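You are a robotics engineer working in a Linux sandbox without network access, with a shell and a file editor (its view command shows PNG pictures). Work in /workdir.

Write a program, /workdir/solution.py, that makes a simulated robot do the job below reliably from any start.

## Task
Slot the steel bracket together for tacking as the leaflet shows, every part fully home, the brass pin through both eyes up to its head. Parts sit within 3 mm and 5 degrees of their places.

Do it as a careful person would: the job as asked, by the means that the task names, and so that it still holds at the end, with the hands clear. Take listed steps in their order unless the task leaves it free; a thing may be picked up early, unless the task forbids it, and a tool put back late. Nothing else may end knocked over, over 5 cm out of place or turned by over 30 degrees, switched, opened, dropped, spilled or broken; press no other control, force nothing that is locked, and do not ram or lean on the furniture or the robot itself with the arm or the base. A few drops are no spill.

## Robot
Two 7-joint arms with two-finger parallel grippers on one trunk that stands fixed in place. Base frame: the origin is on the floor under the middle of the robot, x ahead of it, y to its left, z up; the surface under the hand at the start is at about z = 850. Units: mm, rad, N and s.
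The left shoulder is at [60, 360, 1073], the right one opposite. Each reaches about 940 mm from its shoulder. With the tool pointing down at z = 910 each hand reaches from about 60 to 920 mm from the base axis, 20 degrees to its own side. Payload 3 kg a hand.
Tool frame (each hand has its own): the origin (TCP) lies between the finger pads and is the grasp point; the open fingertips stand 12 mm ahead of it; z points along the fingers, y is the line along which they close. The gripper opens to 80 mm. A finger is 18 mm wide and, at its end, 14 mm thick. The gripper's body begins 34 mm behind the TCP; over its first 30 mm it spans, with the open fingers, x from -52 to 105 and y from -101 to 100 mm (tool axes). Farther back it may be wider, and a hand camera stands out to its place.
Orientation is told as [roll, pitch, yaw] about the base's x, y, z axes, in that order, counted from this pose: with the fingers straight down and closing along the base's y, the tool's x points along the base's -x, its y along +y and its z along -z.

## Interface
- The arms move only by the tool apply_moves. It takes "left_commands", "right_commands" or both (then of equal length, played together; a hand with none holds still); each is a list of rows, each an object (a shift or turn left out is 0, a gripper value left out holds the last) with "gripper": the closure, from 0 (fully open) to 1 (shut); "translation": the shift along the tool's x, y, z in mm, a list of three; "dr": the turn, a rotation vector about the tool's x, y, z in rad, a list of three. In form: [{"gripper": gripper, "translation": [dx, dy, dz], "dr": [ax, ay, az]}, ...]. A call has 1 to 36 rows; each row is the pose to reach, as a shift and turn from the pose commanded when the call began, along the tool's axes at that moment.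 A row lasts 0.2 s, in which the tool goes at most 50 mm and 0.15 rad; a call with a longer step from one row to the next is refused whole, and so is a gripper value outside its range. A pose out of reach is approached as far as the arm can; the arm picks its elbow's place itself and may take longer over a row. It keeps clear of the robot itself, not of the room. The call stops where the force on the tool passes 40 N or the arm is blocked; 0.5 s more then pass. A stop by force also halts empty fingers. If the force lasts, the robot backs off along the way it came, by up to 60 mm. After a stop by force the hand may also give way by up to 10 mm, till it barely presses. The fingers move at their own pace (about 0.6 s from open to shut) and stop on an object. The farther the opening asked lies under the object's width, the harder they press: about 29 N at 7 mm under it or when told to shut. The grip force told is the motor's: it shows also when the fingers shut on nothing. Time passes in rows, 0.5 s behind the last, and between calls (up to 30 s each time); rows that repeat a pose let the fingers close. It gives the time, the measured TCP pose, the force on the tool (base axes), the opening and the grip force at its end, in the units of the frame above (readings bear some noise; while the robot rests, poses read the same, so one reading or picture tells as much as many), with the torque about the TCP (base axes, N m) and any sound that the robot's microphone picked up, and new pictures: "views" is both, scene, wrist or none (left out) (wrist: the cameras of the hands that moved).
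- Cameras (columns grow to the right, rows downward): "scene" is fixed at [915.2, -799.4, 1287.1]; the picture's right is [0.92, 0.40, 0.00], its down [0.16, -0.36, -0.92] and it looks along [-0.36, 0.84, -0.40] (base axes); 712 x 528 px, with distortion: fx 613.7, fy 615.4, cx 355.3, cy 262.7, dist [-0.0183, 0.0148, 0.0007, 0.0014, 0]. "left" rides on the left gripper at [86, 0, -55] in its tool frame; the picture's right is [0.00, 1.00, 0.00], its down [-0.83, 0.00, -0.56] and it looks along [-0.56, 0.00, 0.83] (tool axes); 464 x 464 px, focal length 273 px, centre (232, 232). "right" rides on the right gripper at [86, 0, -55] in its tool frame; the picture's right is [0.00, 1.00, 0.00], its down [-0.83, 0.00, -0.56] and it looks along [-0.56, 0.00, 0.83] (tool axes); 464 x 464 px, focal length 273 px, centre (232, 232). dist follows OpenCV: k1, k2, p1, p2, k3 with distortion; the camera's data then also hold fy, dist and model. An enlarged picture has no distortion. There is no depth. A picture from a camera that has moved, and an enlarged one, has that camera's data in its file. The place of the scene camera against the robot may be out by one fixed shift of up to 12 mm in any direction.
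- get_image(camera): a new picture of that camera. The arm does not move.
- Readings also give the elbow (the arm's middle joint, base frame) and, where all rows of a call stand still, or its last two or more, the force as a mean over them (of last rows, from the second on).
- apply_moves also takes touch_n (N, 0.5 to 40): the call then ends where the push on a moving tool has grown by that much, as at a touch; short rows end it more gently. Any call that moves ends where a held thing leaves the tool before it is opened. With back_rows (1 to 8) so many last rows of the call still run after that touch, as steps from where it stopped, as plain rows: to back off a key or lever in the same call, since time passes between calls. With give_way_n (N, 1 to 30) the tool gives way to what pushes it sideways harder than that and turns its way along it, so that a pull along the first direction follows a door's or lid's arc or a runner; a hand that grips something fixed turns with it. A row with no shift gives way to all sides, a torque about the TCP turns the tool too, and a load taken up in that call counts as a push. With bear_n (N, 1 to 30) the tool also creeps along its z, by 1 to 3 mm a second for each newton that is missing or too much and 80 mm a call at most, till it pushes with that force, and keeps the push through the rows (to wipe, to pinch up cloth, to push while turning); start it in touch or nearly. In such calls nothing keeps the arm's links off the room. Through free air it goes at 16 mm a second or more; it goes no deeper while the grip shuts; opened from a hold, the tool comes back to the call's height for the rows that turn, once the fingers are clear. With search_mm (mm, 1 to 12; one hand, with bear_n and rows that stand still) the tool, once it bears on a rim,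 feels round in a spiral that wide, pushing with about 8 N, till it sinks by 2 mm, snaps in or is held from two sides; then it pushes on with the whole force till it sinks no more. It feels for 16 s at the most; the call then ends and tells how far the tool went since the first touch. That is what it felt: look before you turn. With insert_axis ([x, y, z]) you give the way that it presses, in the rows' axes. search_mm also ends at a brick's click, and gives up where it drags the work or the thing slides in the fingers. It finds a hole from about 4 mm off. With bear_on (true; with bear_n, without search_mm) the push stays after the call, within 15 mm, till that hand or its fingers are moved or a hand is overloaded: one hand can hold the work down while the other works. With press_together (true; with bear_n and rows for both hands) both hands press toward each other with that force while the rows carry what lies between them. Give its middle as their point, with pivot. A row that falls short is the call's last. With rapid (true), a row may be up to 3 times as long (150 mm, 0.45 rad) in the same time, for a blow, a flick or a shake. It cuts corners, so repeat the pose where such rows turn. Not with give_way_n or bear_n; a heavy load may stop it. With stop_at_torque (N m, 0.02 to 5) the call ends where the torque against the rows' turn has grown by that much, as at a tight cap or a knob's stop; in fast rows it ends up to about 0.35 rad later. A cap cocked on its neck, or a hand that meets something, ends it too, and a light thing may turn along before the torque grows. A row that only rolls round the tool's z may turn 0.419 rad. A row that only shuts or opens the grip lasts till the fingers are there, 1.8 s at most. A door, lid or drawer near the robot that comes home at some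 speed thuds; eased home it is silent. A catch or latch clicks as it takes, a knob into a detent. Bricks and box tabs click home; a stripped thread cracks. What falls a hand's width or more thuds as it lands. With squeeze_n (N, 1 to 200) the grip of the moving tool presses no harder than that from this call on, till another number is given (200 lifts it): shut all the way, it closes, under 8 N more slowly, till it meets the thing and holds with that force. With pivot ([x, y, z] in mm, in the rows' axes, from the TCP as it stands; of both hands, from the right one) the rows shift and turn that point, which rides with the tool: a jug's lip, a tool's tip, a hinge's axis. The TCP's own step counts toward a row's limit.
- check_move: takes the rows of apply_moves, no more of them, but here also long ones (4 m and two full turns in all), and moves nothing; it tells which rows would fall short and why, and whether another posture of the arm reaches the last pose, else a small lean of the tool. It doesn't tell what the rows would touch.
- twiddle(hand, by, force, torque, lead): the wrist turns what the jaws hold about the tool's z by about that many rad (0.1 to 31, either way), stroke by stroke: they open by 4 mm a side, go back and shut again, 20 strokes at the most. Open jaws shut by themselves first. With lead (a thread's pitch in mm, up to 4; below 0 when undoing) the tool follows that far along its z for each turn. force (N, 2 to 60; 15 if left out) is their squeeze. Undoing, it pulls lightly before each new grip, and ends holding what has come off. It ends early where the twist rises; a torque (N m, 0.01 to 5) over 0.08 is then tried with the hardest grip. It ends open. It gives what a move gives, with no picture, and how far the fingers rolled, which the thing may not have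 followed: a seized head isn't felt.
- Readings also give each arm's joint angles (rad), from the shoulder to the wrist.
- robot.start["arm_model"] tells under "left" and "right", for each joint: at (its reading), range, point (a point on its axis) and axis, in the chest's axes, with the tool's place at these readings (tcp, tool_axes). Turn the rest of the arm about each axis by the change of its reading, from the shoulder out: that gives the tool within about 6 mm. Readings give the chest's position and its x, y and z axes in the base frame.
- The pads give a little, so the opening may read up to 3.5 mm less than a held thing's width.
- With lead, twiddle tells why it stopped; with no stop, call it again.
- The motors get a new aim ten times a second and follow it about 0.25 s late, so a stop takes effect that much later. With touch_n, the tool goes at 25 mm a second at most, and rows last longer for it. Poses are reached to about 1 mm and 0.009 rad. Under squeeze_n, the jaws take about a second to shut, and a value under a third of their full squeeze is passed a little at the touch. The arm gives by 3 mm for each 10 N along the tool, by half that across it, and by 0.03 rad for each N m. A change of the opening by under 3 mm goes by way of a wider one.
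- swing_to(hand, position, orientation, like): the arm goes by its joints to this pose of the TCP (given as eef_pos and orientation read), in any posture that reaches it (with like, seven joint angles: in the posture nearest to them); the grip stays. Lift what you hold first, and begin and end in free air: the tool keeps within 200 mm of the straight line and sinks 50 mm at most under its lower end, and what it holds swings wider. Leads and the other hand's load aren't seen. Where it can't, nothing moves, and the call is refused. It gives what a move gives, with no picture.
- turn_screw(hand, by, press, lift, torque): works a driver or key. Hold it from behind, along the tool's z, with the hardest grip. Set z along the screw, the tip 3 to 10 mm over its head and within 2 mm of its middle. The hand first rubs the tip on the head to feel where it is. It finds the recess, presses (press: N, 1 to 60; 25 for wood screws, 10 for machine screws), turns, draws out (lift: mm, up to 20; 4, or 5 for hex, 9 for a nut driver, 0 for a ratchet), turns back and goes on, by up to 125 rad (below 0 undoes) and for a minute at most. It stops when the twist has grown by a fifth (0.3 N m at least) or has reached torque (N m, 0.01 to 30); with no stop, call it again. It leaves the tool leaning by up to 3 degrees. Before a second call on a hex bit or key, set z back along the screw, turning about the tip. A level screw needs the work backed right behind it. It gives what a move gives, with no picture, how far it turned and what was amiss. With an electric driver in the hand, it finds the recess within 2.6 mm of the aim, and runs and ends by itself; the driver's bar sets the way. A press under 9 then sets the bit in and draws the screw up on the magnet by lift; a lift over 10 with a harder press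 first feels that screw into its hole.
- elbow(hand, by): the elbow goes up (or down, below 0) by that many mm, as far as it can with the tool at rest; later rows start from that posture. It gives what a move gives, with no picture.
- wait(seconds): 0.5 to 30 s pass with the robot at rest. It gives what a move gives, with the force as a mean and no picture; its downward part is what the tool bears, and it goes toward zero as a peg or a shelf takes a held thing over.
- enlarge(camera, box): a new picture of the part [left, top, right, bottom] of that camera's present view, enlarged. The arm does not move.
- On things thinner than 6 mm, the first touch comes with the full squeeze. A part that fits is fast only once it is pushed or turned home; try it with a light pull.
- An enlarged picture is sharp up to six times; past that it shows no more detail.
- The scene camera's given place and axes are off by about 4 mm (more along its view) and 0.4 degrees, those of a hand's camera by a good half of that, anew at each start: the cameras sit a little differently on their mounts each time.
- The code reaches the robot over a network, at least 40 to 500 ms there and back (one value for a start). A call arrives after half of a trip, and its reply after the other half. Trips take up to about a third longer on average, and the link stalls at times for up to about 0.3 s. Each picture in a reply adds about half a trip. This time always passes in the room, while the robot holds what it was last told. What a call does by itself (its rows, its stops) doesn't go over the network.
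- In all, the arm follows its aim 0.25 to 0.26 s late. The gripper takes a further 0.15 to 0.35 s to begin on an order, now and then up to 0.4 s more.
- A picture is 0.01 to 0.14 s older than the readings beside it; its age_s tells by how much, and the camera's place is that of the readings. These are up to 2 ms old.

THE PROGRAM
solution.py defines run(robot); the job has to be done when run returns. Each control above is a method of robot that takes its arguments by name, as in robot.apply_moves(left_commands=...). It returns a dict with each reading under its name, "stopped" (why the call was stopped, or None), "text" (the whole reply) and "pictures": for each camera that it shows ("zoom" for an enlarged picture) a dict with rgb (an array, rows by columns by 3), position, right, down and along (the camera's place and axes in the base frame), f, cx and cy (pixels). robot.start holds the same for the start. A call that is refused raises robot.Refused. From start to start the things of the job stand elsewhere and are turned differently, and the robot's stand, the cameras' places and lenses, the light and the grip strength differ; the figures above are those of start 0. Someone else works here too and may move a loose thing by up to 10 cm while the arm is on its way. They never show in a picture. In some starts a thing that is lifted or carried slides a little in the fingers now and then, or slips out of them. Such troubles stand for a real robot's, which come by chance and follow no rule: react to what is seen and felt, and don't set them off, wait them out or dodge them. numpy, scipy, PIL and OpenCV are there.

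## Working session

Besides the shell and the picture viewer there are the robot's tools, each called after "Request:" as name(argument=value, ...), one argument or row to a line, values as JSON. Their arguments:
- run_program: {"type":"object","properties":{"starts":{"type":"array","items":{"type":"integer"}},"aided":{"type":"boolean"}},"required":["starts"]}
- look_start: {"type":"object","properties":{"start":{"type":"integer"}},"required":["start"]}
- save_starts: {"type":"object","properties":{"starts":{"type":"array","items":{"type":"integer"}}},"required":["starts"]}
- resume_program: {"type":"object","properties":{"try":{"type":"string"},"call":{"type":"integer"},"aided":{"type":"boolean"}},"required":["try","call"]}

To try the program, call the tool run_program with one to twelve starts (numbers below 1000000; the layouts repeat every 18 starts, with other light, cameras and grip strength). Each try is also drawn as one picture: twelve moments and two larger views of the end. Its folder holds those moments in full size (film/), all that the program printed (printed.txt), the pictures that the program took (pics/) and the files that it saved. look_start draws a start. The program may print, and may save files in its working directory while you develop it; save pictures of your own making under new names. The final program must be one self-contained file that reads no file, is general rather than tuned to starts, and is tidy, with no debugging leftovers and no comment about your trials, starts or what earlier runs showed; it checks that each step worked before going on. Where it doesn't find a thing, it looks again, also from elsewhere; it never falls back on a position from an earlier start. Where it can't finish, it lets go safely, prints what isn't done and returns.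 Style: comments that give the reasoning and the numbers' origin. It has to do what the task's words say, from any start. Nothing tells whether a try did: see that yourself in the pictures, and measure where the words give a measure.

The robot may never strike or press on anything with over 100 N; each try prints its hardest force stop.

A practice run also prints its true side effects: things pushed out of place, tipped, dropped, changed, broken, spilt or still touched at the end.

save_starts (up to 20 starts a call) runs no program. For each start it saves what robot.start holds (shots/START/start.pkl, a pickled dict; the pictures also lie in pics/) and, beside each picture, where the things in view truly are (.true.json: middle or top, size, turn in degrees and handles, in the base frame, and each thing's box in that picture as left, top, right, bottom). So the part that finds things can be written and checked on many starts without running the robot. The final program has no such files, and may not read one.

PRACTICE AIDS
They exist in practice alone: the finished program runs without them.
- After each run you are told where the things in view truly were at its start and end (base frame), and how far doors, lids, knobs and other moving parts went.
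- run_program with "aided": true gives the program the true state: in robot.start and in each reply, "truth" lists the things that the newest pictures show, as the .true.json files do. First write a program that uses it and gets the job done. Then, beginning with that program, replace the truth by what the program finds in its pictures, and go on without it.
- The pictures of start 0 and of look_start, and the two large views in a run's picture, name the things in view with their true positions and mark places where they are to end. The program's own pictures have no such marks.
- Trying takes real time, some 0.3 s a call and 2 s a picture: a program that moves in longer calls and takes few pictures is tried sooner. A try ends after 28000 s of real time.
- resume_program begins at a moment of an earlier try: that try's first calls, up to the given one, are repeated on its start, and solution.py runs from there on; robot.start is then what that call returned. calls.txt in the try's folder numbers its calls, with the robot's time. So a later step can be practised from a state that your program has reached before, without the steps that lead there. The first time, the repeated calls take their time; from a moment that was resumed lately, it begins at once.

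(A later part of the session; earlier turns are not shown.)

```bash
cd /workdir/dev; cat p8_job.py
```

```text
# ---------------------------------------------------------------------------
# The job.
# ---------------------------------------------------------------------------
# Where a part waits for its last measurement, in its seat's frame: about 8 mm short of the
# first touch. A gusset's back meets the outer rib, so it comes down 4 mm farther out.
WAITING = {"web": (0, 0, 16), "rib": (0, 0, 58), "gusset": (4, 0, 18), "boss": (0, 0, 16),
           "deck": (0, 0, 17), "lug": (0, 0, 16), "pin": (-56, 0, 0)}


class Job(Bench):
    # -- taking and leaving --------------------------------------------------
    def grasp(self, thing, plan):
        arm = plan.arm
        self.calibrate(arm)
        thing.T = plan.turned
        self.travel(arm, self.overhead(arm, thing.T @ inv(plan.grip)), gap=opening(plan.width), rest=3)
        self.sight([arm.picture(widened(thing.points, 12))], thing)
        take = thing.T @ inv(plan.grip)
        if arm.move(self.overhead(arm, take), take, step=8, touch_n=6, rest=1):
            note("touched on the way down", to_twist(inv(take) @ arm.pose), arm.force)
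            raise Lost(thing)
        arm.set_gap(0)
        note("gripped", thing.kind, arm.gap, to_twist(inv(take) @ arm.pose), arm.force)
        # The pads give, so the gap may read up to 3.5 mm under the part's width.
        if not -4 < arm.gap - plan.width < 2.5:
            arm.set_gap(opening(plan.width))
            raise Lost(thing)
        arm.part, arm.width, thing.origin = thing, plan.width, thing.T
        # The jaws square the part up to themselves.
        x, _, z, _, pitch, _ = to_twist(inv(arm.pose) @ thing.T @ inv(plan.grip))
        arm.grip = shift(x, 0, z) @ turn(y=pitch) @ plan.grip

    def pick(self, thing, plan):
        self.grasp(thing, plan)
        self.expect(plan.arm, plan.arm.move(self.overhead(plan.arm, plan.arm.aim), step=15))

    def release(self, arm):
        arm.part = None
        arm.set_gap(min(arm.width + 10, FULL_GAP))
        self.expect(arm, arm.move(raised(arm.aim, 25), self.overhead(arm, raised(arm.aim, 50)), step=15, rest=3))

    def set_down(self, arm, goal, resting):
        """Lowers the load to the goal till it touches; it will then lie as `resting`."""
        part = arm.part
        self.travel(arm, raised(goal, 20) @ inv(arm.grip), rest=3)
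        self.sight_load(arm, [arm.picture(widened(part.points, 15))])
        if part.kind in RAIL_LENGTH and goal[2, 2] > 0.8:     # it has to find the gap between its rails
            self.lower(arm, goal, 0, 22)
        else:
            put = goal @ inv(arm.grip)
            arm.move(raised(put, 10), raised(put, -9), step=2.5, touch_n=3)
            self.expect(arm, None)
        note("set down", part.kind, to_twist(inv(goal) @ part.T))
        self.release(arm)
        part.T = resting
        self.sight([arm.picture(widened(part.points, 15))], part, 10, 0.15)

    # -- putting in ----------------------------------------------------------
    def home(self, kind, seat, pictures):
        """The seat's pose as these pictures show it. Lugs and pin follow the deck, which has play."""
        T = self.sight(pictures, self.plate)
        if kind in ("lug", "pin"):
            deck = self.seated("deck")[0]
            seen = self.sight(pictures, deck, 2.5 if T is not None else 7, 0.02)
            if T is None or seen is not None:
                yaw = heading(self.plate.T) + wrap(heading(deck.T) - heading(self.plate.T), PI)
                T = flat(*deck.place, yaw) @ inv(deck.seat)
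        return (self.plate.T if T is None else T) @ seat

    def measure(self, arm, seat):
        """The seat and the load in pictures from one pose, so that the camera's errors cancel."""
        pictures = [arm.picture(), arm.picture(widened(arm.part.points, 10))]
        self.sight_load(arm, pictures[1:])
        return self.home(arm.part.kind, seat, pictures[:1])

    def approach(self, arm, seat):
        """Goes above the seat, by way of a look past the load if that hides the plate from there."""
        def above():
            return self.overhead(arm, self.plate.T @ seat @ shift(*WAITING[arm.part.kind]) @ inv(arm.grip))

        def shown(T):
            return exposure([arm.view(T)], *self.plate.body, self.bodies(self.plate, arm.part))
        if shown(above()) < 2.5 * HIDDEN:
            room = Room(self.things(arm.part))
            poses = [self.overhead(arm, raised(above() @ shift(x, y), 20)) for x in (0, -50) for y in (-80, 80)]
            poses = [T for T in poses if arm.reaches(T) and room(arm, T, arm.gap) > 15]
            if poses:
                self.sight([self.look(arm, max(poses, key=shown))], self.plate)
        self.travel(arm, above(), rest=3)

    def insert(self, arm, seat, turned):
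        """Brings the load home in the seat, turned as given (both in the plate's frame), and lets go."""
        part = arm.part
        out, _, height = WAITING[part.kind]
        self.approach(arm, turned)
        home = self.measure(arm, turned)
        for _ in range(2):
            T = home @ shift(out, 0, height) @ inv(arm.grip)
            self.expect(arm, arm.move(raised(T, max(0.0, arm.aim[2, 3] - T[2, 3])), T, step=8, touch_n=6, rest=3))
            home = self.measure(arm, turned)
            if self.slide_pin(arm, home) if part.kind == "pin" else self.lower(arm, home, out, height):
                return self.leave(arm, seat, home)
            back = home[:3, :3] @ [out, 0, height] - (part.place - home[:3, 3])
            self.expect(arm, arm.move(shift(*back * ((1, 1, 0) if part.kind == "pin" else UP)) @ arm.aim, step=8))
        raise Trouble(f"the {part.kind} does not go home")

    def lower(self, arm, home, out, height):
        """Lowers the load into its slots, feeling round if it meets their rim. True if it is down."""
        def tool(x, z):
            return home @ shift(x, 0, z) @ inv(arm.grip)

        def left():
            self.expect(arm, None)
            return arm.part.place[2] - home[2, 3]
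        stopped = arm.move(tool(out, height - 4), tool(out / 10, height - 6), tool(0, -9), step=2.5, touch_n=7)
        note("touch", left(), to_twist(inv(home) @ arm.part.T), arm.force, bool(stopped))
        if left() > 2.5:
            arm.play([arm.aim] * 2, bear_n=14, search_mm=3, insert_axis=(-arm.aim[2, :3]).tolist())
            note("search", to_twist(inv(home) @ arm.part.T), arm.force, str(arm.reply["stopped"])[25:90])
        # On the rim it would stand 6 mm or more too high.
        return left() < 3.5

    def slide_pin(self, arm, home):
        """Slides the pin along its axis, less hard than would push the bracket away. True if it is in."""
        stopped = arm.move(home @ inv(arm.grip), step=2.5, touch_n=6, rest=2)
        self.expect(arm, None)
        note("pin", to_twist(inv(home) @ arm.part.T), arm.force, bool(stopped))
        return norm(arm.part.place - home[:3, 3]) < 3

    def leave(self, arm, seat, home):
        """Lets go of a part that feels home, and checks by eye that it is."""
        part = arm.part
        dragged = (part.place - home[:3, 3]) * [1, 1, 0]
        if norm(dragged) > 3:   # the feeling round has taken the plate along
            self.carry(self.plate, shift(*dragged) @ self.plate.T)
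        turned = min((seat @ symmetry for symmetry in SYMMETRIES[part.kind]),
                     key=lambda T: norm(inv(self.plate.T @ T)[:3, :3] @ part.T[:3, :3] - np.eye(3)))
        part.T, arm.part = self.plate.T @ turned, None
        try:
            self.release(arm)
            pictures = [arm.picture()]
            part.T = home = self.home(part.kind, turned, pictures)
        except Lost:
            raise Lost(part)
        if self.sight([arm.picture(widened(part.points, 10))], part, 4, 0.03) is None:
            self.sight(self.close_looks(part, 1), part, 4, 0.03)
        note("seated", part.kind, to_twist(inv(home) @ part.T))
        if not in_place(part, home):
            raise Lost(part)
        part.seat = seat
        if part.kind != "deck":
            part.T = home

    # -- making room ---------------------------------------------------------
    def shortfall(self, stances):
        """How far the plate is from where an upright hand gets both each loose part and its seat."""
        # Hand and wrist stand out some 130 mm from the plate's middle, whichever way they are turned.
        worst = 130 - self.to_tall_things(stances[..., 0])
        for part in self.loose():
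            seats = placed(stances, [point_of(seat[:2, 3]) for seat in SEATS[part.kind]])
            far = np.array([np.abs(seats - point_of(arm.shoulder)) for arm in self.arms])
            if part.kind == "boss":     # these two can be laid down on the way, and so change hands
                far = far.min(0).max(-1)
            elif part.kind == "pin":
                far = far.max(-1).min(0) + 50
            else:
                to_part = np.array([arm.distance(part.place) for arm in self.arms])
                far = far[to_part <= max(EASY_REACH, to_part.min())].max(-1).min(0)
            worst = np.maximum(worst, far - EASY_REACH)
        return worst

    def plan_leg(self, leg):
        """The arm and the angles of towing_pose that suit this leg best, or None."""
        way = self.plate.T[:3, :2] @ [leg[1].real, leg[1].imag]
        # A hook's roll lifts the other finger 7 mm clear.
        choices = ((np.arange(-5, 6) * 0.2, [0.52], (PI, 0), (-0.085, 0.085)) if leg[2]
                   else ([0], (0.1, 0.3, 0.5), (PI, 0), [0]))
        options = []
        for arm, angles in itertools.product(self.arms, itertools.product(*choices)):
            T = towing_pose(self.plate.T, leg, *angles)
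            poses = [raised(T, 60)] + [shift(*(s * way)) @ T for s in (0, 0.33, 0.67, 1)]
            if arm.reaches(*poses):
                # With the forearm in line with the tool the wrist has to spin to keep the pose.
                cost = abs(angles[0]) + angles[1] + 0.4 * (angles[2] == 0) + 0.3 * (not arm.calibrated) + 5 * max(
                    0, *(arm.posture(p)[1] @ p[:3, 2] - 0.8 for p in poses))
                options.append((cost, arm, angles, poses))
        now = stance_of(self.plate.T)
        room = Room(self.things(self.plate, *(b for b in self.loose("boss") if outside(now, point_of(b.place)) < 25)),
                    table=False)
        for _, arm, angles, poses in sorted(options, key=lambda option: option[0]):
            if all(room(arm, p, FULL_GAP) > 6 for p in poses):
                return arm, angles
        return None

    def plan_tow(self):
        """The first leg with its arm and angles, and the plate's whole track; None if it may or must stay."""
        now = stance_of(self.plate.T)
        least = self.clearance(placed(now, PLATE_RIM)).min()
        if self.seated("boss") or (self.shortfall(now) < 0 and least > 10):
            return None
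        planned = functools.lru_cache(lambda k: self.plan_leg(LEGS[k]))
        bosses = np.array([point_of(boss.place) for boss in self.loose("boss")])
        tracks, chosen = now[None, None], np.zeros((1, 0), int)
        # A beam search: every leg is tried on the 200 best tracks so far.
        for _ in range(8):
            n, k = np.indices((len(tracks), len(LEGS))).reshape(2, -1)
            (middle, spin), (points, ways, hooks) = tracks[n, -1].T, LEGS[k].T
            points, slack = middle + spin * points, 0.8 * hooks.real
            # The hand leans against the way, and gains up to 110 mm of reach if that is outward.
            fine = np.any([np.abs(out) < EASY_REACH + 110 * np.cos(np.maximum(np.abs(np.angle(-spin * ways / out)) - slack, 0))
                           for out in (points - point_of(arm.shoulder) for arm in self.arms)], axis=0)
            fine &= (hooks != 0) | (self.to_rack(points) > 45)
            if chosen.size:
                fine &= np.isin(chosen[n, 0], [first for first in np.unique(chosen[:, 0]) if planned(first)])
            n, k = n[fine], k[fine]
            legs = towed(tracks[n, -1], LEGS[k])
            room = self.clearance(placed(legs, PLATE_RIM)).min(-1)
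            fine = room.min(1) > min(20, least - 2)
            tracks, chosen = np.concatenate([tracks[n], legs], axis=1)[fine], np.c_[chosen[n], k][fine]
            lack = np.maximum(self.shortfall(tracks[:, -1]) + 15, 30 - room[fine, -1])
            in_the_way = (outside(tracks[:, :, None], bosses).min(1) < 30).sum(1)
            order = np.argsort(np.maximum(lack, -20) + 100 * in_the_way + 10 * LEGS[chosen, 2].real.sum(1))
            for i in order[lack[order] < 0]:
                if planned(chosen[i, 0]):
                    return (LEGS[chosen[i, 0]], *planned(chosen[i, 0])), tracks[i]
            cells = np.round(tracks[order, -1] * [1 / 15, 4])
            keep = order[np.sort(np.unique(cells, axis=0, return_index=True)[1])[:200]]
            tracks, chosen = tracks[keep], chosen[keep]
        return None

    def tow(self, leg, arm, angles):
        """Slides the plate along one leg."""
        self.calibrate(arm)
        note("hook", arm.side, np.round(leg), np.array(angles))
        self.travel(arm, self.overhead(arm, towing_pose(self.plate.T, leg, *angles)), gap=FULL_GAP, rest=3)
        self.sight([arm.picture()], self.plate)
        T, before = towing_pose(self.plate.T, leg, *angles), stance_of(self.plate.T)
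        # The plate slides under 5 to 8 N; about twice that keeps a hook in its hole.
        options = dict(bear_n=13, insert_axis=(-T[2, :3]).tolist()) if leg[2] else {}
        self.expect(arm, arm.move(self.overhead(arm, T), raised(T, 4 if leg[2] else 0), step=8, touch_n=6))
        if leg[2]:
            arm.play([arm.aim] * 6, **options)
        note("hooked", T[2, 3] - arm.pose[2, 3], arm.force)
        start, idle = point_of(arm.pose[:2, 3]), 0 if leg[2] else 7
        way = before[1] * leg[1] * (1 + idle / abs(leg[1]))
        stopped = arm.move(shift(way.real, way.imag) @ arm.aim, step=5, **options)
        note("towed", T[2, 3] - arm.pose[2, 3], arm.force, stopped)
        share = max(0, abs(point_of(arm.pose[:2, 3]) - start) - idle) / abs(leg[1])
        self.carry(self.plate, pose_of(towed(before, leg * [1, share, 1])[-1], TABLE_Z + SLAB))
        back = -way / abs(way) * idle
        clear = shift(back.real, back.imag) @ arm.aim
        self.expect(arm, arm.move(clear, raised(clear, 30), self.overhead(arm, raised(clear, 80)), step=20, rest=3))
        self.sight([arm.picture()], self.plate, 20, 0.2)

    def free_spots(self, boss, track, margin):
        """Spots of the table for the boss, this far from other things and the plate's track; the best first."""
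        spots = CHART[::5, ::5, 0] + 1j * CHART[::5, ::5, 1]
        free = (self.clearance(spots) > margin) & (outside(track[:, None, None], spots).min(0) > margin + 12)
        for other in self.loose():
            free &= np.abs(spots - point_of(other.middle)) > (40 if other is boss else margin + 25)
        # It is best where an upright hand can take it on to the plate, and not on one of the table's holes.
        onward = np.min([np.maximum(np.abs(spots - point_of(arm.shoulder)), abs(track[-1, 0] - point_of(arm.shoulder)))
                         for arm in self.arms], axis=0)
        awkward = np.maximum(onward + 25 - EASY_REACH, 115 - self.to_tall_things(spots))
        clutter = np.where(self.clutter > 0, self.clutter, 0.03)
        clutter = cv2.dilate(clutter, np.ones((15, 15)))[::5, ::5]
        cost = np.abs(spots - point_of(boss.place)) + 30 * np.maximum(awkward, 0) + 3000 * clutter
        found = []
        for spot in spots[free][np.argsort(cost[free])]:
            if all(abs(spot - other) > 50 for other in found):
                found.append(spot)
                yield np.array([spot.real, spot.imag, TABLE_Z])

    def park(self, boss, track):
        """Stands the boss upright on the table, clear of the plate's track."""
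        def stand(thing, spot):
            # It would tip at 0.6 rad, so one that lay on its side may be let go 0.25 aslant.
            goals = [shift(*spot) @ turn(z=yaw) @ shift(z=8 * abs(tilt)) @ turn(y=tilt) @ shift(z=TAB)
                     for yaw in np.arange(24) * PI / 12 for tilt in ([0] if thing.T[2, 2] > 0.8 else [-0.25, 0.25])]
            return plan_transfer(self.arms, thing, goals, self.things(boss))
        for spot in itertools.islice(self.free_spots(boss, track, 32), 6):
            plan = stand(boss, spot)
            if plan:
                note("park", plan.arm.side, plan.cost, spot, lean_of(plan.turned @ inv(plan.grip)))
                self.pick(boss, plan)
                return self.set_down(plan.arm, plan.goal, shift(*spot + TAB * UP))
        # With no room for a leaning hand, it is first laid in the open, its top toward the arm.
        for spot in itertools.islice(self.free_spots(boss, track, 50), 6):
            bearing = min(self.arms, key=lambda arm: arm.distance(spot)).bearing(spot)
            for off in (0, 0.7, -0.7):
                lying = flat(*spot + 12 * UP, bearing + off) @ turn(y=-PI / 2)
                plan = stand(Thing("boss", lying), spot) and plan_transfer(
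                    self.arms, boss, [lying @ symmetry for symmetry in SYMMETRIES["boss"]], self.things(boss),
                    HOLDS["boss"] + BOSS_BY_ITS_ENDS)
                if plan:
                    note("park lying", plan.arm.side, plan.cost, spot, plan.width)
                    self.pick(boss, plan)
                    return self.set_down(plan.arm, plan.goal, lying)
        raise Trouble("there is no way to move a boss aside")

    def make_room(self):
        """Gets the plate within reach, and the bosses off it and out of its way."""
        for _ in range(14):
            leg, track = self.plan_tow() or (None, stance_of(self.plate.T)[None])
            # A boss is 12 mm in radius; the fingers that take it need some 15 more.
            bosses = [b for b in self.loose("boss") if outside(track, point_of(b.place)).min() < (25 if leg else 16)]
            if bosses:
                self.park(min(bosses, key=lambda b: min(arm.distance(b.place) for arm in self.arms)), track)
            elif leg:
                self.tow(*leg)
            else:
                return
        raise Trouble("the plate could not be brought within reach")

    def relay_pin(self, pin, goals):
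        """The leaflet leaves no room to take the pin by its head, so it first goes onto empty rails."""
        best = None
        for (kind, slot), half in itertools.product(RACKED[:5], HALF_TURNS):
            # On the rails' edges the head's axis lies 22 mm above the board, the point 5 mm lower.
            goal = self.rack.T @ shift(*slot[:2, 3], 22) @ half @ shift(-13.5)
            resting = Thing("pin", goal @ shift(z=-0.3) @ turn(y=0.11))
            onward = plan_transfer(self.arms, resting, goals, self.things(pin))
            first = onward and plan_transfer(self.arms, pin, [goal], self.things(pin), PIN_BY_ITS_ENDS)
            if first and (best is None or first.cost + onward.cost < best[0]):
                best = (first.cost + onward.cost, first, resting.T)
        if best is None:
            raise Trouble("no hand gets at the pin")
        _, plan, resting = best
        self.pick(pin, plan)
        self.set_down(plan.arm, plan.goal, resting)

    # -- the leaflet, step by step -------------------------------------------
    def install(self, kind):
        self.make_room()
        seats = [(seat, seat @ symmetry) for seat in self.free_seats(kind) for symmetry in SYMMETRIES[kind]]
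        goals = [self.plate.T @ turned for _, turned in seats]
        plans = [(plan_transfer(self.arms, part, goals, self.things(part)), part) for part in self.loose(kind)]
        plans = [p for p in plans if p[0]]
        if not plans:
            part = self.loose(kind)[0]
            if kind == "pin":
                return self.relay_pin(part, goals)
            if kind == "boss":
                return self.park(part, stance_of(self.plate.T)[None])
            raise Trouble(f"no hand can bring a {kind} to its seat")
        plan, part = min(plans, key=lambda p: p[0].cost)
        note("PLAN", kind, plan.arm.side, plan.cost, lean_of(plan.goal @ inv(plan.grip)))
        self.pick(part, plan)
        self.insert(plan.arm, *next(s for s, goal in zip(seats, goals) if goal is plan.goal))

    def recover(self, trouble):
        """Empties the hands, then finds out how things stand."""
        for arm in self.arms:
            if arm.part:
                self.set_down(arm, arm.part.origin, arm.part.origin)
        self.survey([trouble.thing] if isinstance(trouble, Lost) else [])

    def to_do(self):
        return [kind for kind, count in COUNT.items() for _ in range(count - len(self.seated(kind)))]

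    def assemble(self):
        setbacks, trouble = 0, Trouble("nothing is known yet")
        while trouble or self.to_do():
            try:
                if trouble:
                    self.recover(trouble)
                    trouble = None
                else:
                    self.install(self.to_do()[0])
            except Trouble as new:
                note("SETBACK", new)
                setbacks, trouble = setbacks + 1, new
                if setbacks > SETBACKS:
                    raise
        for arm in self.arms:
            self.stand_by(arm)


SETBACKS = 4
```

```bash
cd /workdir/dev; cat p7_bench.py p6_plan.py
```

```text
# ---------------------------------------------------------------------------
# What is known of the bench, and moving and looking about it.
# ---------------------------------------------------------------------------
HIDDEN = 0.08       # exposure under which a picture tells nothing of a thing


def in_place(part, home):
    """Whether the part sits at this pose, by a little less than the task's 3 mm and 5 degrees."""
    errors = [to_twist(inv(home @ symmetry) @ part.T) for symmetry in SYMMETRIES[part.kind]]
    counted = {"boss": [3, 4], "pin": [4, 5]}.get(part.kind, [3, 4, 5])
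    return any(norm(e[:3]) < 2.6 and norm(e[counted]) < 0.075 for e in errors)


class Lost(Trouble):
    """A thing is not where it was last seen."""

    def __init__(self, thing):
        super().__init__(f"the {thing.kind} is not where it was")
        self.thing = thing


class Bench:
    def __init__(self, robot):
        self.arms = [Arm(robot, "right"), Arm(robot, "left")]
        self.rack = self.leaflet = self.fixtures = self.plate = None
        self.parts = []         # the kit without the plate, as far as it is found
        self.clutter = None     # a chart of the table's holes and stains

    def things(self, *but):
        return [t for t in [self.rack, self.leaflet, self.fixtures, self.plate] + self.parts if t and t not in but]

    def bodies(self, *but):
        return [t.body for t in self.things(self.fixtures, *but)]

    def loose(self, kind=None):
        return [p for p in self.parts if p.seat is None and kind in (None, p.kind)]

    def seated(self, kind=None):
        return [p for p in self.parts if p.seat is not None and kind in (None, p.kind)]

    def free_seats(self, kind):
        return [seat for seat in SEATS[kind] if not any(p.seat is seat for p in self.seated(kind))]

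    def riders(self, carrier):
        """The parts that go along with the plate or with the rack."""
        if carrier is self.plate:
            return self.seated()
        return [p for p in self.loose() if self.to_rack(point_of(p.middle)) < 0
                and all(p is not arm.part for arm in self.arms)]

    def carry(self, carrier, T):
        for part in self.riders(carrier):
            part.T = T @ inv(carrier.T) @ part.T
        carrier.T = T

    def to_tall_things(self, points):
        """How far points of the table are before the fixtures and before the leaflet."""
        bench, leaflet = stance_of(self.fixtures.T), stance_of(self.leaflet.T)
        return np.minimum(FIXTURES_X - ((points - bench[0]) / bench[1]).real,
                          -((points - leaflet[0]) / leaflet[1]).imag)

    def to_edge(self, points):
        bench = stance_of(self.fixtures.T)
        local = (points - bench[0]) / bench[1]
        return np.minimum(local.real - EDGE_X, local.imag - EDGE_Y)

    def to_rack(self, points):
        return outside(stance_of(self.rack.T), points, RACK_HALF)

    def clearance(self, points):
        return np.min([self.to_rack(points), self.to_tall_things(points), self.to_edge(points)], axis=0)

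    # -- moving --------------------------------------------------------------
    def overhead(self, arm, T):
        """T, raised till the hand and its load are 20 mm above everything in the kit."""
        top = max([t.points[:, 2].max() for t in self.parts if t is not arm.part] + [TABLE_Z + 40])
        points = hand_points(FULL_GAP)
        if arm.part:
            points = np.vstack([points, apply(arm.grip, arm.part.edges)])
        return raised(T, max(0.0, top + 20 - apply(T, points)[:, 2].min()))

    def travel(self, arm, T, **options):
        """Goes up, across and down to T, round the leaflet if need be."""
        for other in self.arms:
            if other is not arm:
                self.stand_by(other)
        start, end = self.overhead(arm, arm.aim), self.overhead(arm, T)

        def nearer(pose):
            return shift(*-130 * level(arm.bearing(pose[:3, 3])), ) @ raised(pose, 30)
        routes = [[], [nearer(start)], [nearer(end)], [nearer(start), nearer(end)]]
        room = Room(self.things(arm.part))
        best = (-np.inf, [])
        for route in routes:
            poses = arm.path([start] + route + [end], 60)
            poses = [arm.drawn_in(p) for p in poses if p[2, 3] > min(start[2, 3], end[2, 3]) - 1]
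            best = max(best, (min(room(arm, p, arm.gap) for p in poses), route), key=lambda r: r[0])
            if best[0] > 12:
                break
        route = [start] * bool(start[2, 3] > arm.aim[2, 3] + 1) + best[1] + [end] * bool(end[2, 3] > T[2, 3] + 1)
        self.expect(arm, arm.move(*route, T, **options))

    def expect(self, arm, stopped):
        """Checks after a move that the hand got there and still has its load."""
        if arm.part and arm.gap < arm.width - 4.5:
            part, arm.part = arm.part, None
            note("DROPPED", part.kind, arm.pose[:3, 3], stopped)
            # It may have dropped straight back, or into its seat.
            part.T = min([part.origin] + [self.plate.T @ seat for seat in self.free_seats(part.kind)],
                         key=lambda T: norm(T[:2, 3] - part.place[:2]))
            raise Lost(part)
        if stopped:
            raise Trouble(f"the {arm.side} arm did not get there ({stopped})")

    def stand_by(self, arm):
        """Takes the arm up and to its own side, out of the other's way."""
        rest = tool_down(380, 1.3 * arm.shoulder[1], TABLE_Z + 300, 0)
        if norm(arm.pose[:3, 3] - rest[:3, 3]) > 30:
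            above = arm.drawn_in(raised(arm.aim, max(0.0, TABLE_Z + 210 - arm.aim[2, 3])))
            self.expect(arm, arm.move(self.overhead(arm, arm.aim), above, rest))

    # -- looking -------------------------------------------------------------
    def viewpoint(self, arm, point, twist, distance, leans=(0, 0.15, 0.3, 0.45, 0.6), lowest=0.0):
        """A free pose that faces the point, the hand turned by twist from the arm's line."""
        bearing, room = arm.bearing(point), Room(self.things(arm.part))
        for further, lean in itertools.product((0, 50, 100, 150), leans):
            T = arm.facing(point, distance + further, bearing + twist, lean * level(bearing))
            if (T[2, 3] >= lowest and np.allclose(self.overhead(arm, T), T) and arm.reaches(T)
                    and room(arm, T, FULL_GAP) >= ROOMY):
                return T
        return None

    def look(self, arm, T, points=None):
        self.travel(arm, T, rest=3, gap=None if arm.part else FULL_GAP)
        return arm.picture(points)

    def close_looks(self, thing, count):
        """Enlarged pictures from the sides that show most of the thing."""
        options, others = [], self.bodies(thing)
        for arm, twist in itertools.product(self.arms, np.arange(-2, 5) * 0.75):
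            T = self.viewpoint(arm, thing.middle, np.sign(arm.mid_twist) * twist, 170)
            if T is not None:
                seen = exposure([arm.view(T)], *thing.body, others) / np.sqrt(norm(T[:3, 3] - thing.middle))
                options.append((seen * (1 if arm.calibrated else 0.5), arm, twist, T))
        pictures = []
        while options and len(pictures) < count:
            _, arm, twist, T = max(options, key=lambda option: option[0])
            options = [option for option in options if option[1] is arm and abs(option[2] - twist) > 1]
            self.calibrate(arm)
            pictures.append(self.look(arm, T, widened(thing.points, 25)))
        return pictures

    def calibrate(self, arm):
        """Finds the camera's true seat by looking at the plate with the hand turned all round."""
        if arm.calibrated:
            return
        pictures, sign = [], np.sign(arm.mid_twist)
        for twist, distance in ((-1.4, 230), (0, 400), (0, 220), (1.5, 230), (3.0, 230)):
            T = self.viewpoint(arm, self.plate.place, sign * twist, distance)
            if T is not None:
                pictures.append(self.look(arm, T, self.plate.points))
        solved = solve_mount(pictures, self.plate.T, self.bodies(self.plate))
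        note("mount", arm.side, len(pictures), solved and to_twist(solved[0]))
        if solved is None:
            raise Lost(self.plate)
        arm.mount[:], arm.calibrated = solved[0], True
        self.carry(self.plate, solved[1])

    def sight(self, pictures, thing, slide=7.0, spin=0.08):
        """Measures a resting thing anew, near where it was; None if the pictures do not show it."""
        others = self.bodies(thing)
        seen = exposure(pictures, *thing.body, others)
        if seen < (2 * HIDDEN if thing is self.plate else HIDDEN):
            return note("hidden", thing.kind, seen)
        round_ = thing.kind == "boss" and abs(thing.T[2, 2]) > 0.8
        spans = in_plane(thing.T, UP, slide, 0 if round_ else spin)
        # From one picture, height and pitch are known better beforehand than they can be seen.
        if thing in (self.plate, self.rack):
            slack = (1, 1, 1, 1e-4, 1e-4, 1e-4)
        elif thing.kind in RAIL_LENGTH and thing.T[2, 2] > 0.8:     # it may lean in its slot
            slack = (1, 1, 0.03, 0.03, 1e-4, 1e-4)
        else:
            slack = (0.03, 0.03, 0.03, 0.002, 0.002, 0.002)
        # It is taken to have stayed unless it fits clearly better elsewhere.
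        T = refine(pictures, *thing.body, others, np.maximum(spans / 7, slack))
        quality = support(pictures, thing.shape, T, others)
        moved = fit(pictures, *thing.body, others, spans, slack)
        if moved[1] > quality + 0.03:
            T, quality = moved
        note("sight", thing.kind, to_twist(inv(thing.T) @ T), quality, "exposure", seen)
        if quality < FOUND:
            raise Lost(thing)
        if thing in (self.plate, self.rack):
            self.carry(thing, raised(T, thing.T[2, 3] - T[2, 3]))
        else:
            thing.T = T
        return T

    def sight_load(self, arm, pictures):
        """Measures how the part lies in the fingers: it may have slid between the pads."""
        part, T = arm.part, arm.pose @ arm.grip
        others, across = self.bodies(part), arm.pose[:3, 1]
        if exposure(pictures, *part.body, others) < HIDDEN:
            return note("load hidden", exposure(pictures, *part.body, others))
        # A sheet is seen edge on, so only its corners tell where it is between the pads. Each
        # further freedom is therefore granted only if the corners then fit clearly better.
        plane = in_plane(T, across, 1, 0)
        slack = np.where(in_plane(T, across, 1, 1) > 0, [0.25] * 3 + [0.002] * 3, [0.5] * 3 + [0.004] * 3)
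        found = refine(pictures, part.shape, T, others, slack)
        best = support(pictures, part.shape, found, others, plane)
        said = ["%.2f" % best]
        for spans, lead in ((plane * (7, 7, 0, 0, 0, 0), 0.05), (plane * 7, 0.12)):
            other = fit(pictures, part.shape, T, others, spans, slack)[0]
            quality = support(pictures, part.shape, other, others, plane)
            said += [to_twist(inv(T) @ other)[[0, 2, 4]], quality]
            if quality > best + lead:
                found, best = other, quality
        quality = support(pictures, part.shape, found, others)
        note("load", part.kind, to_twist(inv(T) @ found), quality, "|", *said)
        part.T, arm.grip = found, inv(arm.pose) @ found

    # -- finding -------------------------------------------------------------
    def sweep(self, round_):
        """Pictures of the whole table, from above all that stands on it; each round from other places."""
        aside, twist = 70 * np.exp(2.4j * round_) * (round_ > 0), 0.5 * np.sin(2.4 * round_)
        pictures = []
        for k, spot in ((1, 750 + 100j), (0, 560), (0, 620 - 300j), (0, 800 - 150j)):
            arm, spot = self.arms[k], spot + aside
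            T = self.viewpoint(arm, np.array([spot.real, spot.imag, TABLE_Z]), twist, 420,
                               (-0.3, -0.15, 0, 0.15), TABLE_Z + 290)
            if T is not None:
                pictures.append(self.look(arm, T))
        return pictures

    def find_rack(self, pictures):
        spans = (8, 8, 0, 0, 0, 0.04)
        guesses = scan(pictures, SHAPES["rack"][0], TABLE_Z + BOARD, 2)
        shape = joined([t.body for t in [self.rack] + self.riders(self.rack)]) if self.rack else SHAPES["kit"]
        T, quality = best_fit(pictures, shape, [T @ half for T in guesses for half in HALF_TURNS], [], spans)
        note("rack", T[:2, 3], heading(T), quality)
        if quality < FOUND:
            raise Trouble("the rack is not to be seen")
        T[2, 3] = TABLE_Z + BOARD
        if self.rack:
            return self.carry(self.rack, T)
        # The leaflet stands behind the rack's far end.
        others = [(shape, T)]
        guess = search(pictures, SHAPES["leaflet"], T @ shift(190, 210, -BOARD), others, (90, 45, 0, 0, 0, 0.12), 4)[0]
        leaflet, quality = fit(pictures, SHAPES["leaflet"], guess, others, spans)
        note("leaflet", to_twist(inv(T) @ leaflet), quality)
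        if quality < FOUND - 0.1:
            raise Trouble("the leaflet is not to be seen")
        self.rack, self.leaflet, self.fixtures = Thing("rack", T), Thing("leaflet", leaflet), Thing("fixtures", T)
        self.parts = [Thing(kind, T @ slot) for kind, slot in RACKED]

    def find_plate(self, pictures):
        shape = joined([t.body for t in [self.plate] + self.seated()]) if self.plate else SHAPES["plate"]
        guesses = [T for T in scan(pictures, SHAPES["plate"][0], TABLE_Z + SLAB, 5)
                   if self.to_rack(point_of(T[:2, 3])) > 40][:3]
        if self.seated():
            guesses += [T @ HALF_TURNS[1] for T in guesses]
        others = self.bodies(self.plate, *self.seated())
        T, quality = best_fit(pictures, shape, guesses, others, (8, 8, 0, 0, 0, 0.04))
        note("plate", T is not None and T[:2, 3], quality)
        if quality < FOUND + 0.1:
            raise Trouble("the foot plate is not to be seen")
        self.plate = self.plate or Thing("plate", T)
        self.carry(self.plate, flat(*T[:2, 3], TABLE_Z + SLAB, heading(T)))

    def missing(self):
        return [kind for kind, count in COUNT.items() for _ in range(count - sum(p.kind == kind for p in self.parts))]

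    def find_strays(self, pictures):
        """Looks closely at each bright thing that is not accounted for, till all parts are."""
        if not self.missing():
            return
        knot, bright = knots(pictures, self.bodies(), TABLE_Z + (20 if "boss" in self.missing() else 10))
        cells = CHART[..., 0] + 1j * CHART[..., 1]
        beside_leaflet = np.abs(apply(inv(self.leaflet.T), chart_points(0))[..., 0]) > 210
        allowed = (self.to_edge(cells) > -10) & (self.to_tall_things(cells) > np.where(beside_leaflet, -100, 8))
        for cell in peaks(knot * bright * allowed, 22, 12):
            if not self.missing():
                break
            if any(p.shape[0].distance(p.T, np.r_[CHART[cell], p.middle[2]][None], 12)[0] < 12
                   for p in self.loose()):
                continue
            on_plate, on_rack = outside(stance_of(self.plate.T), cells[cell]), self.to_rack(cells[cell])
            floors = [TABLE_Z + height for height, there in (
                (0, min(on_plate, on_rack) > -5), (SLAB, on_plate < 12), (BOARD, on_rack < 12)) if there]
            dummy = Thing("boss", shift(*CHART[cell], floors[-1] + TAB))
            if set(self.missing()) != {"boss"}:
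                dummy.edges = widened(dummy.edges, np.array([35, 35, 0]))
            close = self.close_looks(dummy, 2)
            found = [(kind, *recognise(close, kind, CHART[cell], floors, self.bodies())) for kind in set(self.missing())]
            kind, T, quality = max(found, key=lambda f: f[2])
            note("stray", CHART[cell], len(close), kind, T[:3, 3], T[:3, 2], quality)
            if quality > FOUND + 0.07:
                self.parts.append(Thing(kind, T))
        if self.missing():
            raise Trouble(f"a {self.missing()[0]} is not to be seen")

    def examine(self, part):
        """Looks for the part near its pose from two sides, and notes whether it is in a seat or is missing."""
        pictures, others = self.close_looks(part, 2), self.bodies(part)
        spans = (18, 2, 2, 0, 0, 0) if part.kind == "pin" and part.place[2] > TABLE_Z + 60 else (9, 9, 9, 0, 0, 0)
        T = search(pictures, part.shape, part.T, others, spans, 1.5)[0]
        part.T, quality = fit(pictures, part.shape, T, others, (2, 2, 2, 0.06, 0.06, 0.06), (1, 1, 1, 0.05, 0.05, 0.05))
        part.seat = None
        note("examined", part.kind, part.T[:3, 3], part.T[:3, 2], quality)
        if quality < FOUND:
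            return self.parts.remove(part)
        for seat in self.free_seats(part.kind):
            if in_place(part, self.plate.T @ seat):
                part.seat = seat

    def survey(self, doubtful=()):
        """Finds the rack and the plate, looks again at the doubtful parts, and finds those that are missing."""
        for round_ in range(3):
            pictures = self.sweep(round_)
            try:
                self.find_rack(pictures)
                before = self.plate and self.plate.T
                self.find_plate(pictures)
                self.calibrate(self.arms[0])
                self.sight([p for p in pictures if p.mount is self.arms[0].mount], self.rack, 8, 0.03)
                self.clutter = knots(pictures, self.bodies(), TABLE_Z)[0]
                if before is not None and norm(before - self.plate.T) > 15:
                    # A boss may have gone along with the plate, or have been pushed by it.
                    self.parts = [p for p in self.parts if p not in self.loose("boss")]
                for part in doubtful:
                    if part in self.parts:
                        self.examine(part)
                return self.find_strays(pictures)
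            except Trouble as trouble:
                note("survey:", trouble)
                if round_ == 2:
                    raise


# ---------------------------------------------------------------------------
# Planning: which arm takes a part, and how.
# ---------------------------------------------------------------------------
ROOMY = 20.0        # more room than this is not measured


@functools.lru_cache(maxsize=None)
def hand_points(gap):
    return np.vstack([prism.edges[:, :3] for prism in fingers(gap) + HAND])


class Room:
    """Tells how near the hand and the wrist come to these things and to the table."""

    def __init__(self, things, table=True):
        self.floor = TABLE_Z if table else -np.inf
        self.solids = [(prism, thing.T, apply(thing.T, prism.edges[:, :3]))
                       for thing in things for prism in thing.shape]
        self.low = np.reshape([edges.min(0) for _, _, edges in self.solids], (-1, 3))
        self.high = np.reshape([edges.max(0) for _, _, edges in self.solids], (-1, 3))

    def __call__(self, arm, T, gap):
        wrist, forearm = arm.posture(T)[:2]
        # The wrist and the forearm are taken as balls of 62 mm radius.
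        balls = np.vstack([wrist - np.outer([0, 60, 120, 180], forearm), apply(T, [0, 0, -207])])
        pieces = [(apply(T, piece.edges[:, :3]), 0, piece) for piece in fingers(round(gap)) + HAND]
        room = ROOMY
        for points, radius, piece in pieces + [(balls, 62, None)]:
            columns = points.T.copy()
            low, high = columns.min(1) - radius, columns.max(1) + radius
            room = min(room, low[2] - self.floor)
            for k in np.flatnonzero(((self.low < high + room) & (self.high > low - room)).all(1)):
                prism, pose, edges = self.solids[k]
                room = min(room, prism.distance(pose, points, room + radius).min() - radius)
                if piece:
                    room = min(room, piece.distance(T, edges, room).min())
        return room

    def blinds(self, arm, T):
        """Whether something stands between the hand's camera and its TCP."""
        eye = (T @ LENS)[:3, 3]
        return any(prism.hides(pose, eye, T[None, :3, 3])[0]
                   for (prism, pose, _), top in zip(self.solids, self.high[:, 2]) if top > T[2, 3])


# A hold: the TCP's place in the part's frame with y along the jaws' closing line, the width
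# between the pads, and a cost that ranks the holds of one kind.
Hold = collections.namedtuple("Hold", "frame width cost")
HOLDS = {
    # The pads end 12 mm under the TCP and are flat up to 7 mm above it.
    "web": [Hold(shift(z=39), SHEET, 0)],
    "rib": [Hold(shift(z=38), SHEET, 0)],
    # No finger fits between a gusset and the webs, so it is held beyond their ends.
    "gusset": [Hold(flat(7, 0, 23, yaw), SHEET, 0) for yaw in (0, PI)],
    "lug": [Hold(shift(z=35), SHEET, 0)],
    # Off its middle, so that the fingertips pass between two ribs.
    "deck": [Hold(shift(x, 0, 7), 56, 0) for x in (-15, 15)],
    # A leaning hand needs a higher hold; those beside the axis suit a boss on its side.
    "boss": [Hold(shift(z=14), 24, 0), Hold(shift(z=17.5), 24, 3)]
    + [Hold(shift(x, 0, 10.5), 24, 6) for x in (-5, 5)],
    # By the head, best with the point toward the camera.
    "pin": [Hold(flat(-12, 0, 2, PI), 20, 0), Hold(shift(-12, 0, 2), 20, 12)],
}
PIN_BY_ITS_ENDS = [Hold(flat(13.5, 0, z, yaw), 67, z - 5) for z in (5, 7.5) for yaw in (-PI / 2, PI / 2)]
BOSS_BY_ITS_ENDS = [Hold(shift(z=3) @ turn(x=side * PI / 2) @ shift(z=5), 21, 3) for side in (-1, 1)]
Plan = collections.namedtuple("Plan", "cost arm turned grip width goal")


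def opening(width):
    """The gap for going down round a part: 8 mm to spare on each side."""
    return min(width + 16, FULL_GAP)


def lean_of(T):
    return np.arccos(np.clip(-T[2, 2], -1, 1))


def plan_transfer(arms, thing, goals, obstacles, holds=None):
    """The easiest way to bring the thing to one of the goals (poses), or None."""
    room, known = Room(obstacles), {}

    def strain(arm, T, gap):
        """The cost of going straight down to this tool pose; infinite if it cannot be done."""
        key = (arm.side, gap, (np.round(T, 2) + 0.0).tobytes())
        if key not in known:
            stretch, twist = np.min([arm.posture(raised(T, h))[2:] for h in (0, 80)], axis=0)
            spare = room(arm, T, gap) if min(stretch, twist) >= 0 else 0
            if spare > 1:
                spare = min(spare, *(room(arm, raised(T, h), gap) for h in (15, 35, 60)))
            known[key] = np.inf if spare <= 1 else (
                12 * max(0, 1 / spare - 1 / 7) + 0.1 * max(0, 20 - stretch) + 6 * max(0, 0.3 - twist)
                + 20 * room.blinds(arm, T))
        return known[key]

    takes = []
    for hold, symmetry in itertools.product(holds or HOLDS[thing.kind], SYMMETRIES[thing.kind]):
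        turned = thing.T @ symmetry
        for pitch in np.radians(np.arange(-140, 141, 5)):
            tool = hold.frame @ turn(y=pitch) @ DOWN
            T = turned @ tool
            # Beyond 0.9 rad the hand's back would be on the table; the jaws stay level.
            if lean_of(T) < 0.9 and abs(T[2, 1]) < 0.13:
                takes.append((hold.cost + 15 * lean_of(T), turned, tool, hold.width))
    best = Plan(np.inf, *[None] * 5)
    for base, turned, tool, width in sorted(takes, key=lambda take: take[0]):
        if base >= best.cost:
            break
        for arm in arms:
            take = turned @ tool
            cost = base + 0.5 * (not arm.calibrated) + strain(arm, take, opening(width))
            for goal in goals if cost < best.cost else []:
                put = goal @ tool
                if lean_of(put) < 0.9:
                    total = cost + 5 * lean_of(put) + 0.5 * abs(arm.coordinates(put)[3] - arm.coordinates(take)[3])
                    if total < best.cost:
                        total += strain(arm, put, width + 10)
                    if total < best.cost:
                        best = Plan(total, arm, turned, inv(tool), width, goal)
    return best if best.arm else None


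# ---------------------------------------------------------------------------
# The plate is often too far off for upright hands. It is too wide to grip, so it
# is slid: both fingertips rake it by an edge, or one hooks into a hole and tows it.
# On the table a point is a complex number, and a stance is a pair of them: a middle
# and a unit turn.
# ---------------------------------------------------------------------------
EASY_REACH = 750.0      # from the shoulder; an upright hand gets to 765 at carrying height


def point_of(v):
    return v[0] + 1j * v[1]


def stance_of(T):
    return np.array([point_of(T[:2, 3]), np.exp(1j * heading(T))])


def pose_of(stance, z):
    return flat(stance[0].real, stance[0].imag, z, np.angle(stance[1]))


def placed(stances, points):
    """Where these points of a body lie, in each of its stances."""
    return stances[..., :1] + stances[..., 1:] * np.asarray(points)


def outside(stances, points, half=(100, 65)):
    """How far the points lie outside a rectangle (the plate) in these stances."""
    local = (points - stances[..., 0]) / stances[..., 1]
    x, y = np.abs(local.real) - half[0], np.abs(local.imag) - half[1]
    return np.hypot(np.maximum(x, 0), np.maximum(y, 0)) + np.minimum(np.maximum(x, y), 0)


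PLATE_RIM = np.concatenate([np.linspace(point_of(a), point_of(b), 6, endpoint=False) for a, b in zip(
    rectangle(200, 130), np.roll(rectangle(200, 130), -1, 0))])


# The legs: the point that is drawn and its way, both in the plate's frame, and 1 for a hook.
# A rake keeps the plate straight within a quarter radian of the edge's normal. A hook creeps
# out over some 200 mm, and would jackknife the plate if it pushed.
LEGS = np.array(
    [(edge, -edge / abs(edge) * length * np.exp(1j * off), 0)
     for edge in (100, -100, 65j, -65j) for length in (40, 90, 150) for off in (-0.25, 0, 0.25)]
    + [(hole, hole / abs(hole) * length * np.exp(1j * off), 1)
       for hole in (point_of(HOLE), -point_of(HOLE)) for length in (50, 100) for off in np.arange(-6, 7) * 0.3])


def towed(stances, legs, steps=6):
    """The plate's stances along a leg. Hooked, it trails like a cart on a shaft of 105 mm, as measured."""
    spin, track = stances[..., 1], []
    points, ways, hooks = legs[..., 0], legs[..., 1] * spin, legs[..., 2].real
    start = stances[..., 0] + spin * points
    for k in range(1, steps + 1):
        spin = spin * np.exp(1j * hooks * (ways / steps / (spin * points) * np.abs(points)).imag / 105)
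        track.append(np.stack([start + ways * k / steps - spin * points, spin], -1))
    return np.stack(track, -2)


def towing_pose(plate, leg, off, lean, flip, roll):
    """The open hand's pose at the start of a leg, for the plate at this pose.

    It leans against the way; off turns it from there, flip puts its camera on the upper side.
    """
    point, way, hooks = leg
    against = np.angle(-way if hooks else point) + off
    R = tool_down(0, 0, 0, against + flip, lean * level(against)) @ turn(x=roll)
    corners = apply(R, [[x, y, TIP] for x in (-9, 9) for y in (-47.25, 47.25)])
    lowest = corners[corners[:, 2] < corners[:, 2].min() + 0.1].mean(0)
    # A hook sinks deepest 4 mm short of the hole's middle; a rake starts 8 mm behind the edge.
    aside = -4 * level(against) if hooks else 8 * level(against) + (2.8 - SLAB) * UP
    return plate @ shift(point.real, point.imag) @ shift(*(aside - lowest)) @ R
```

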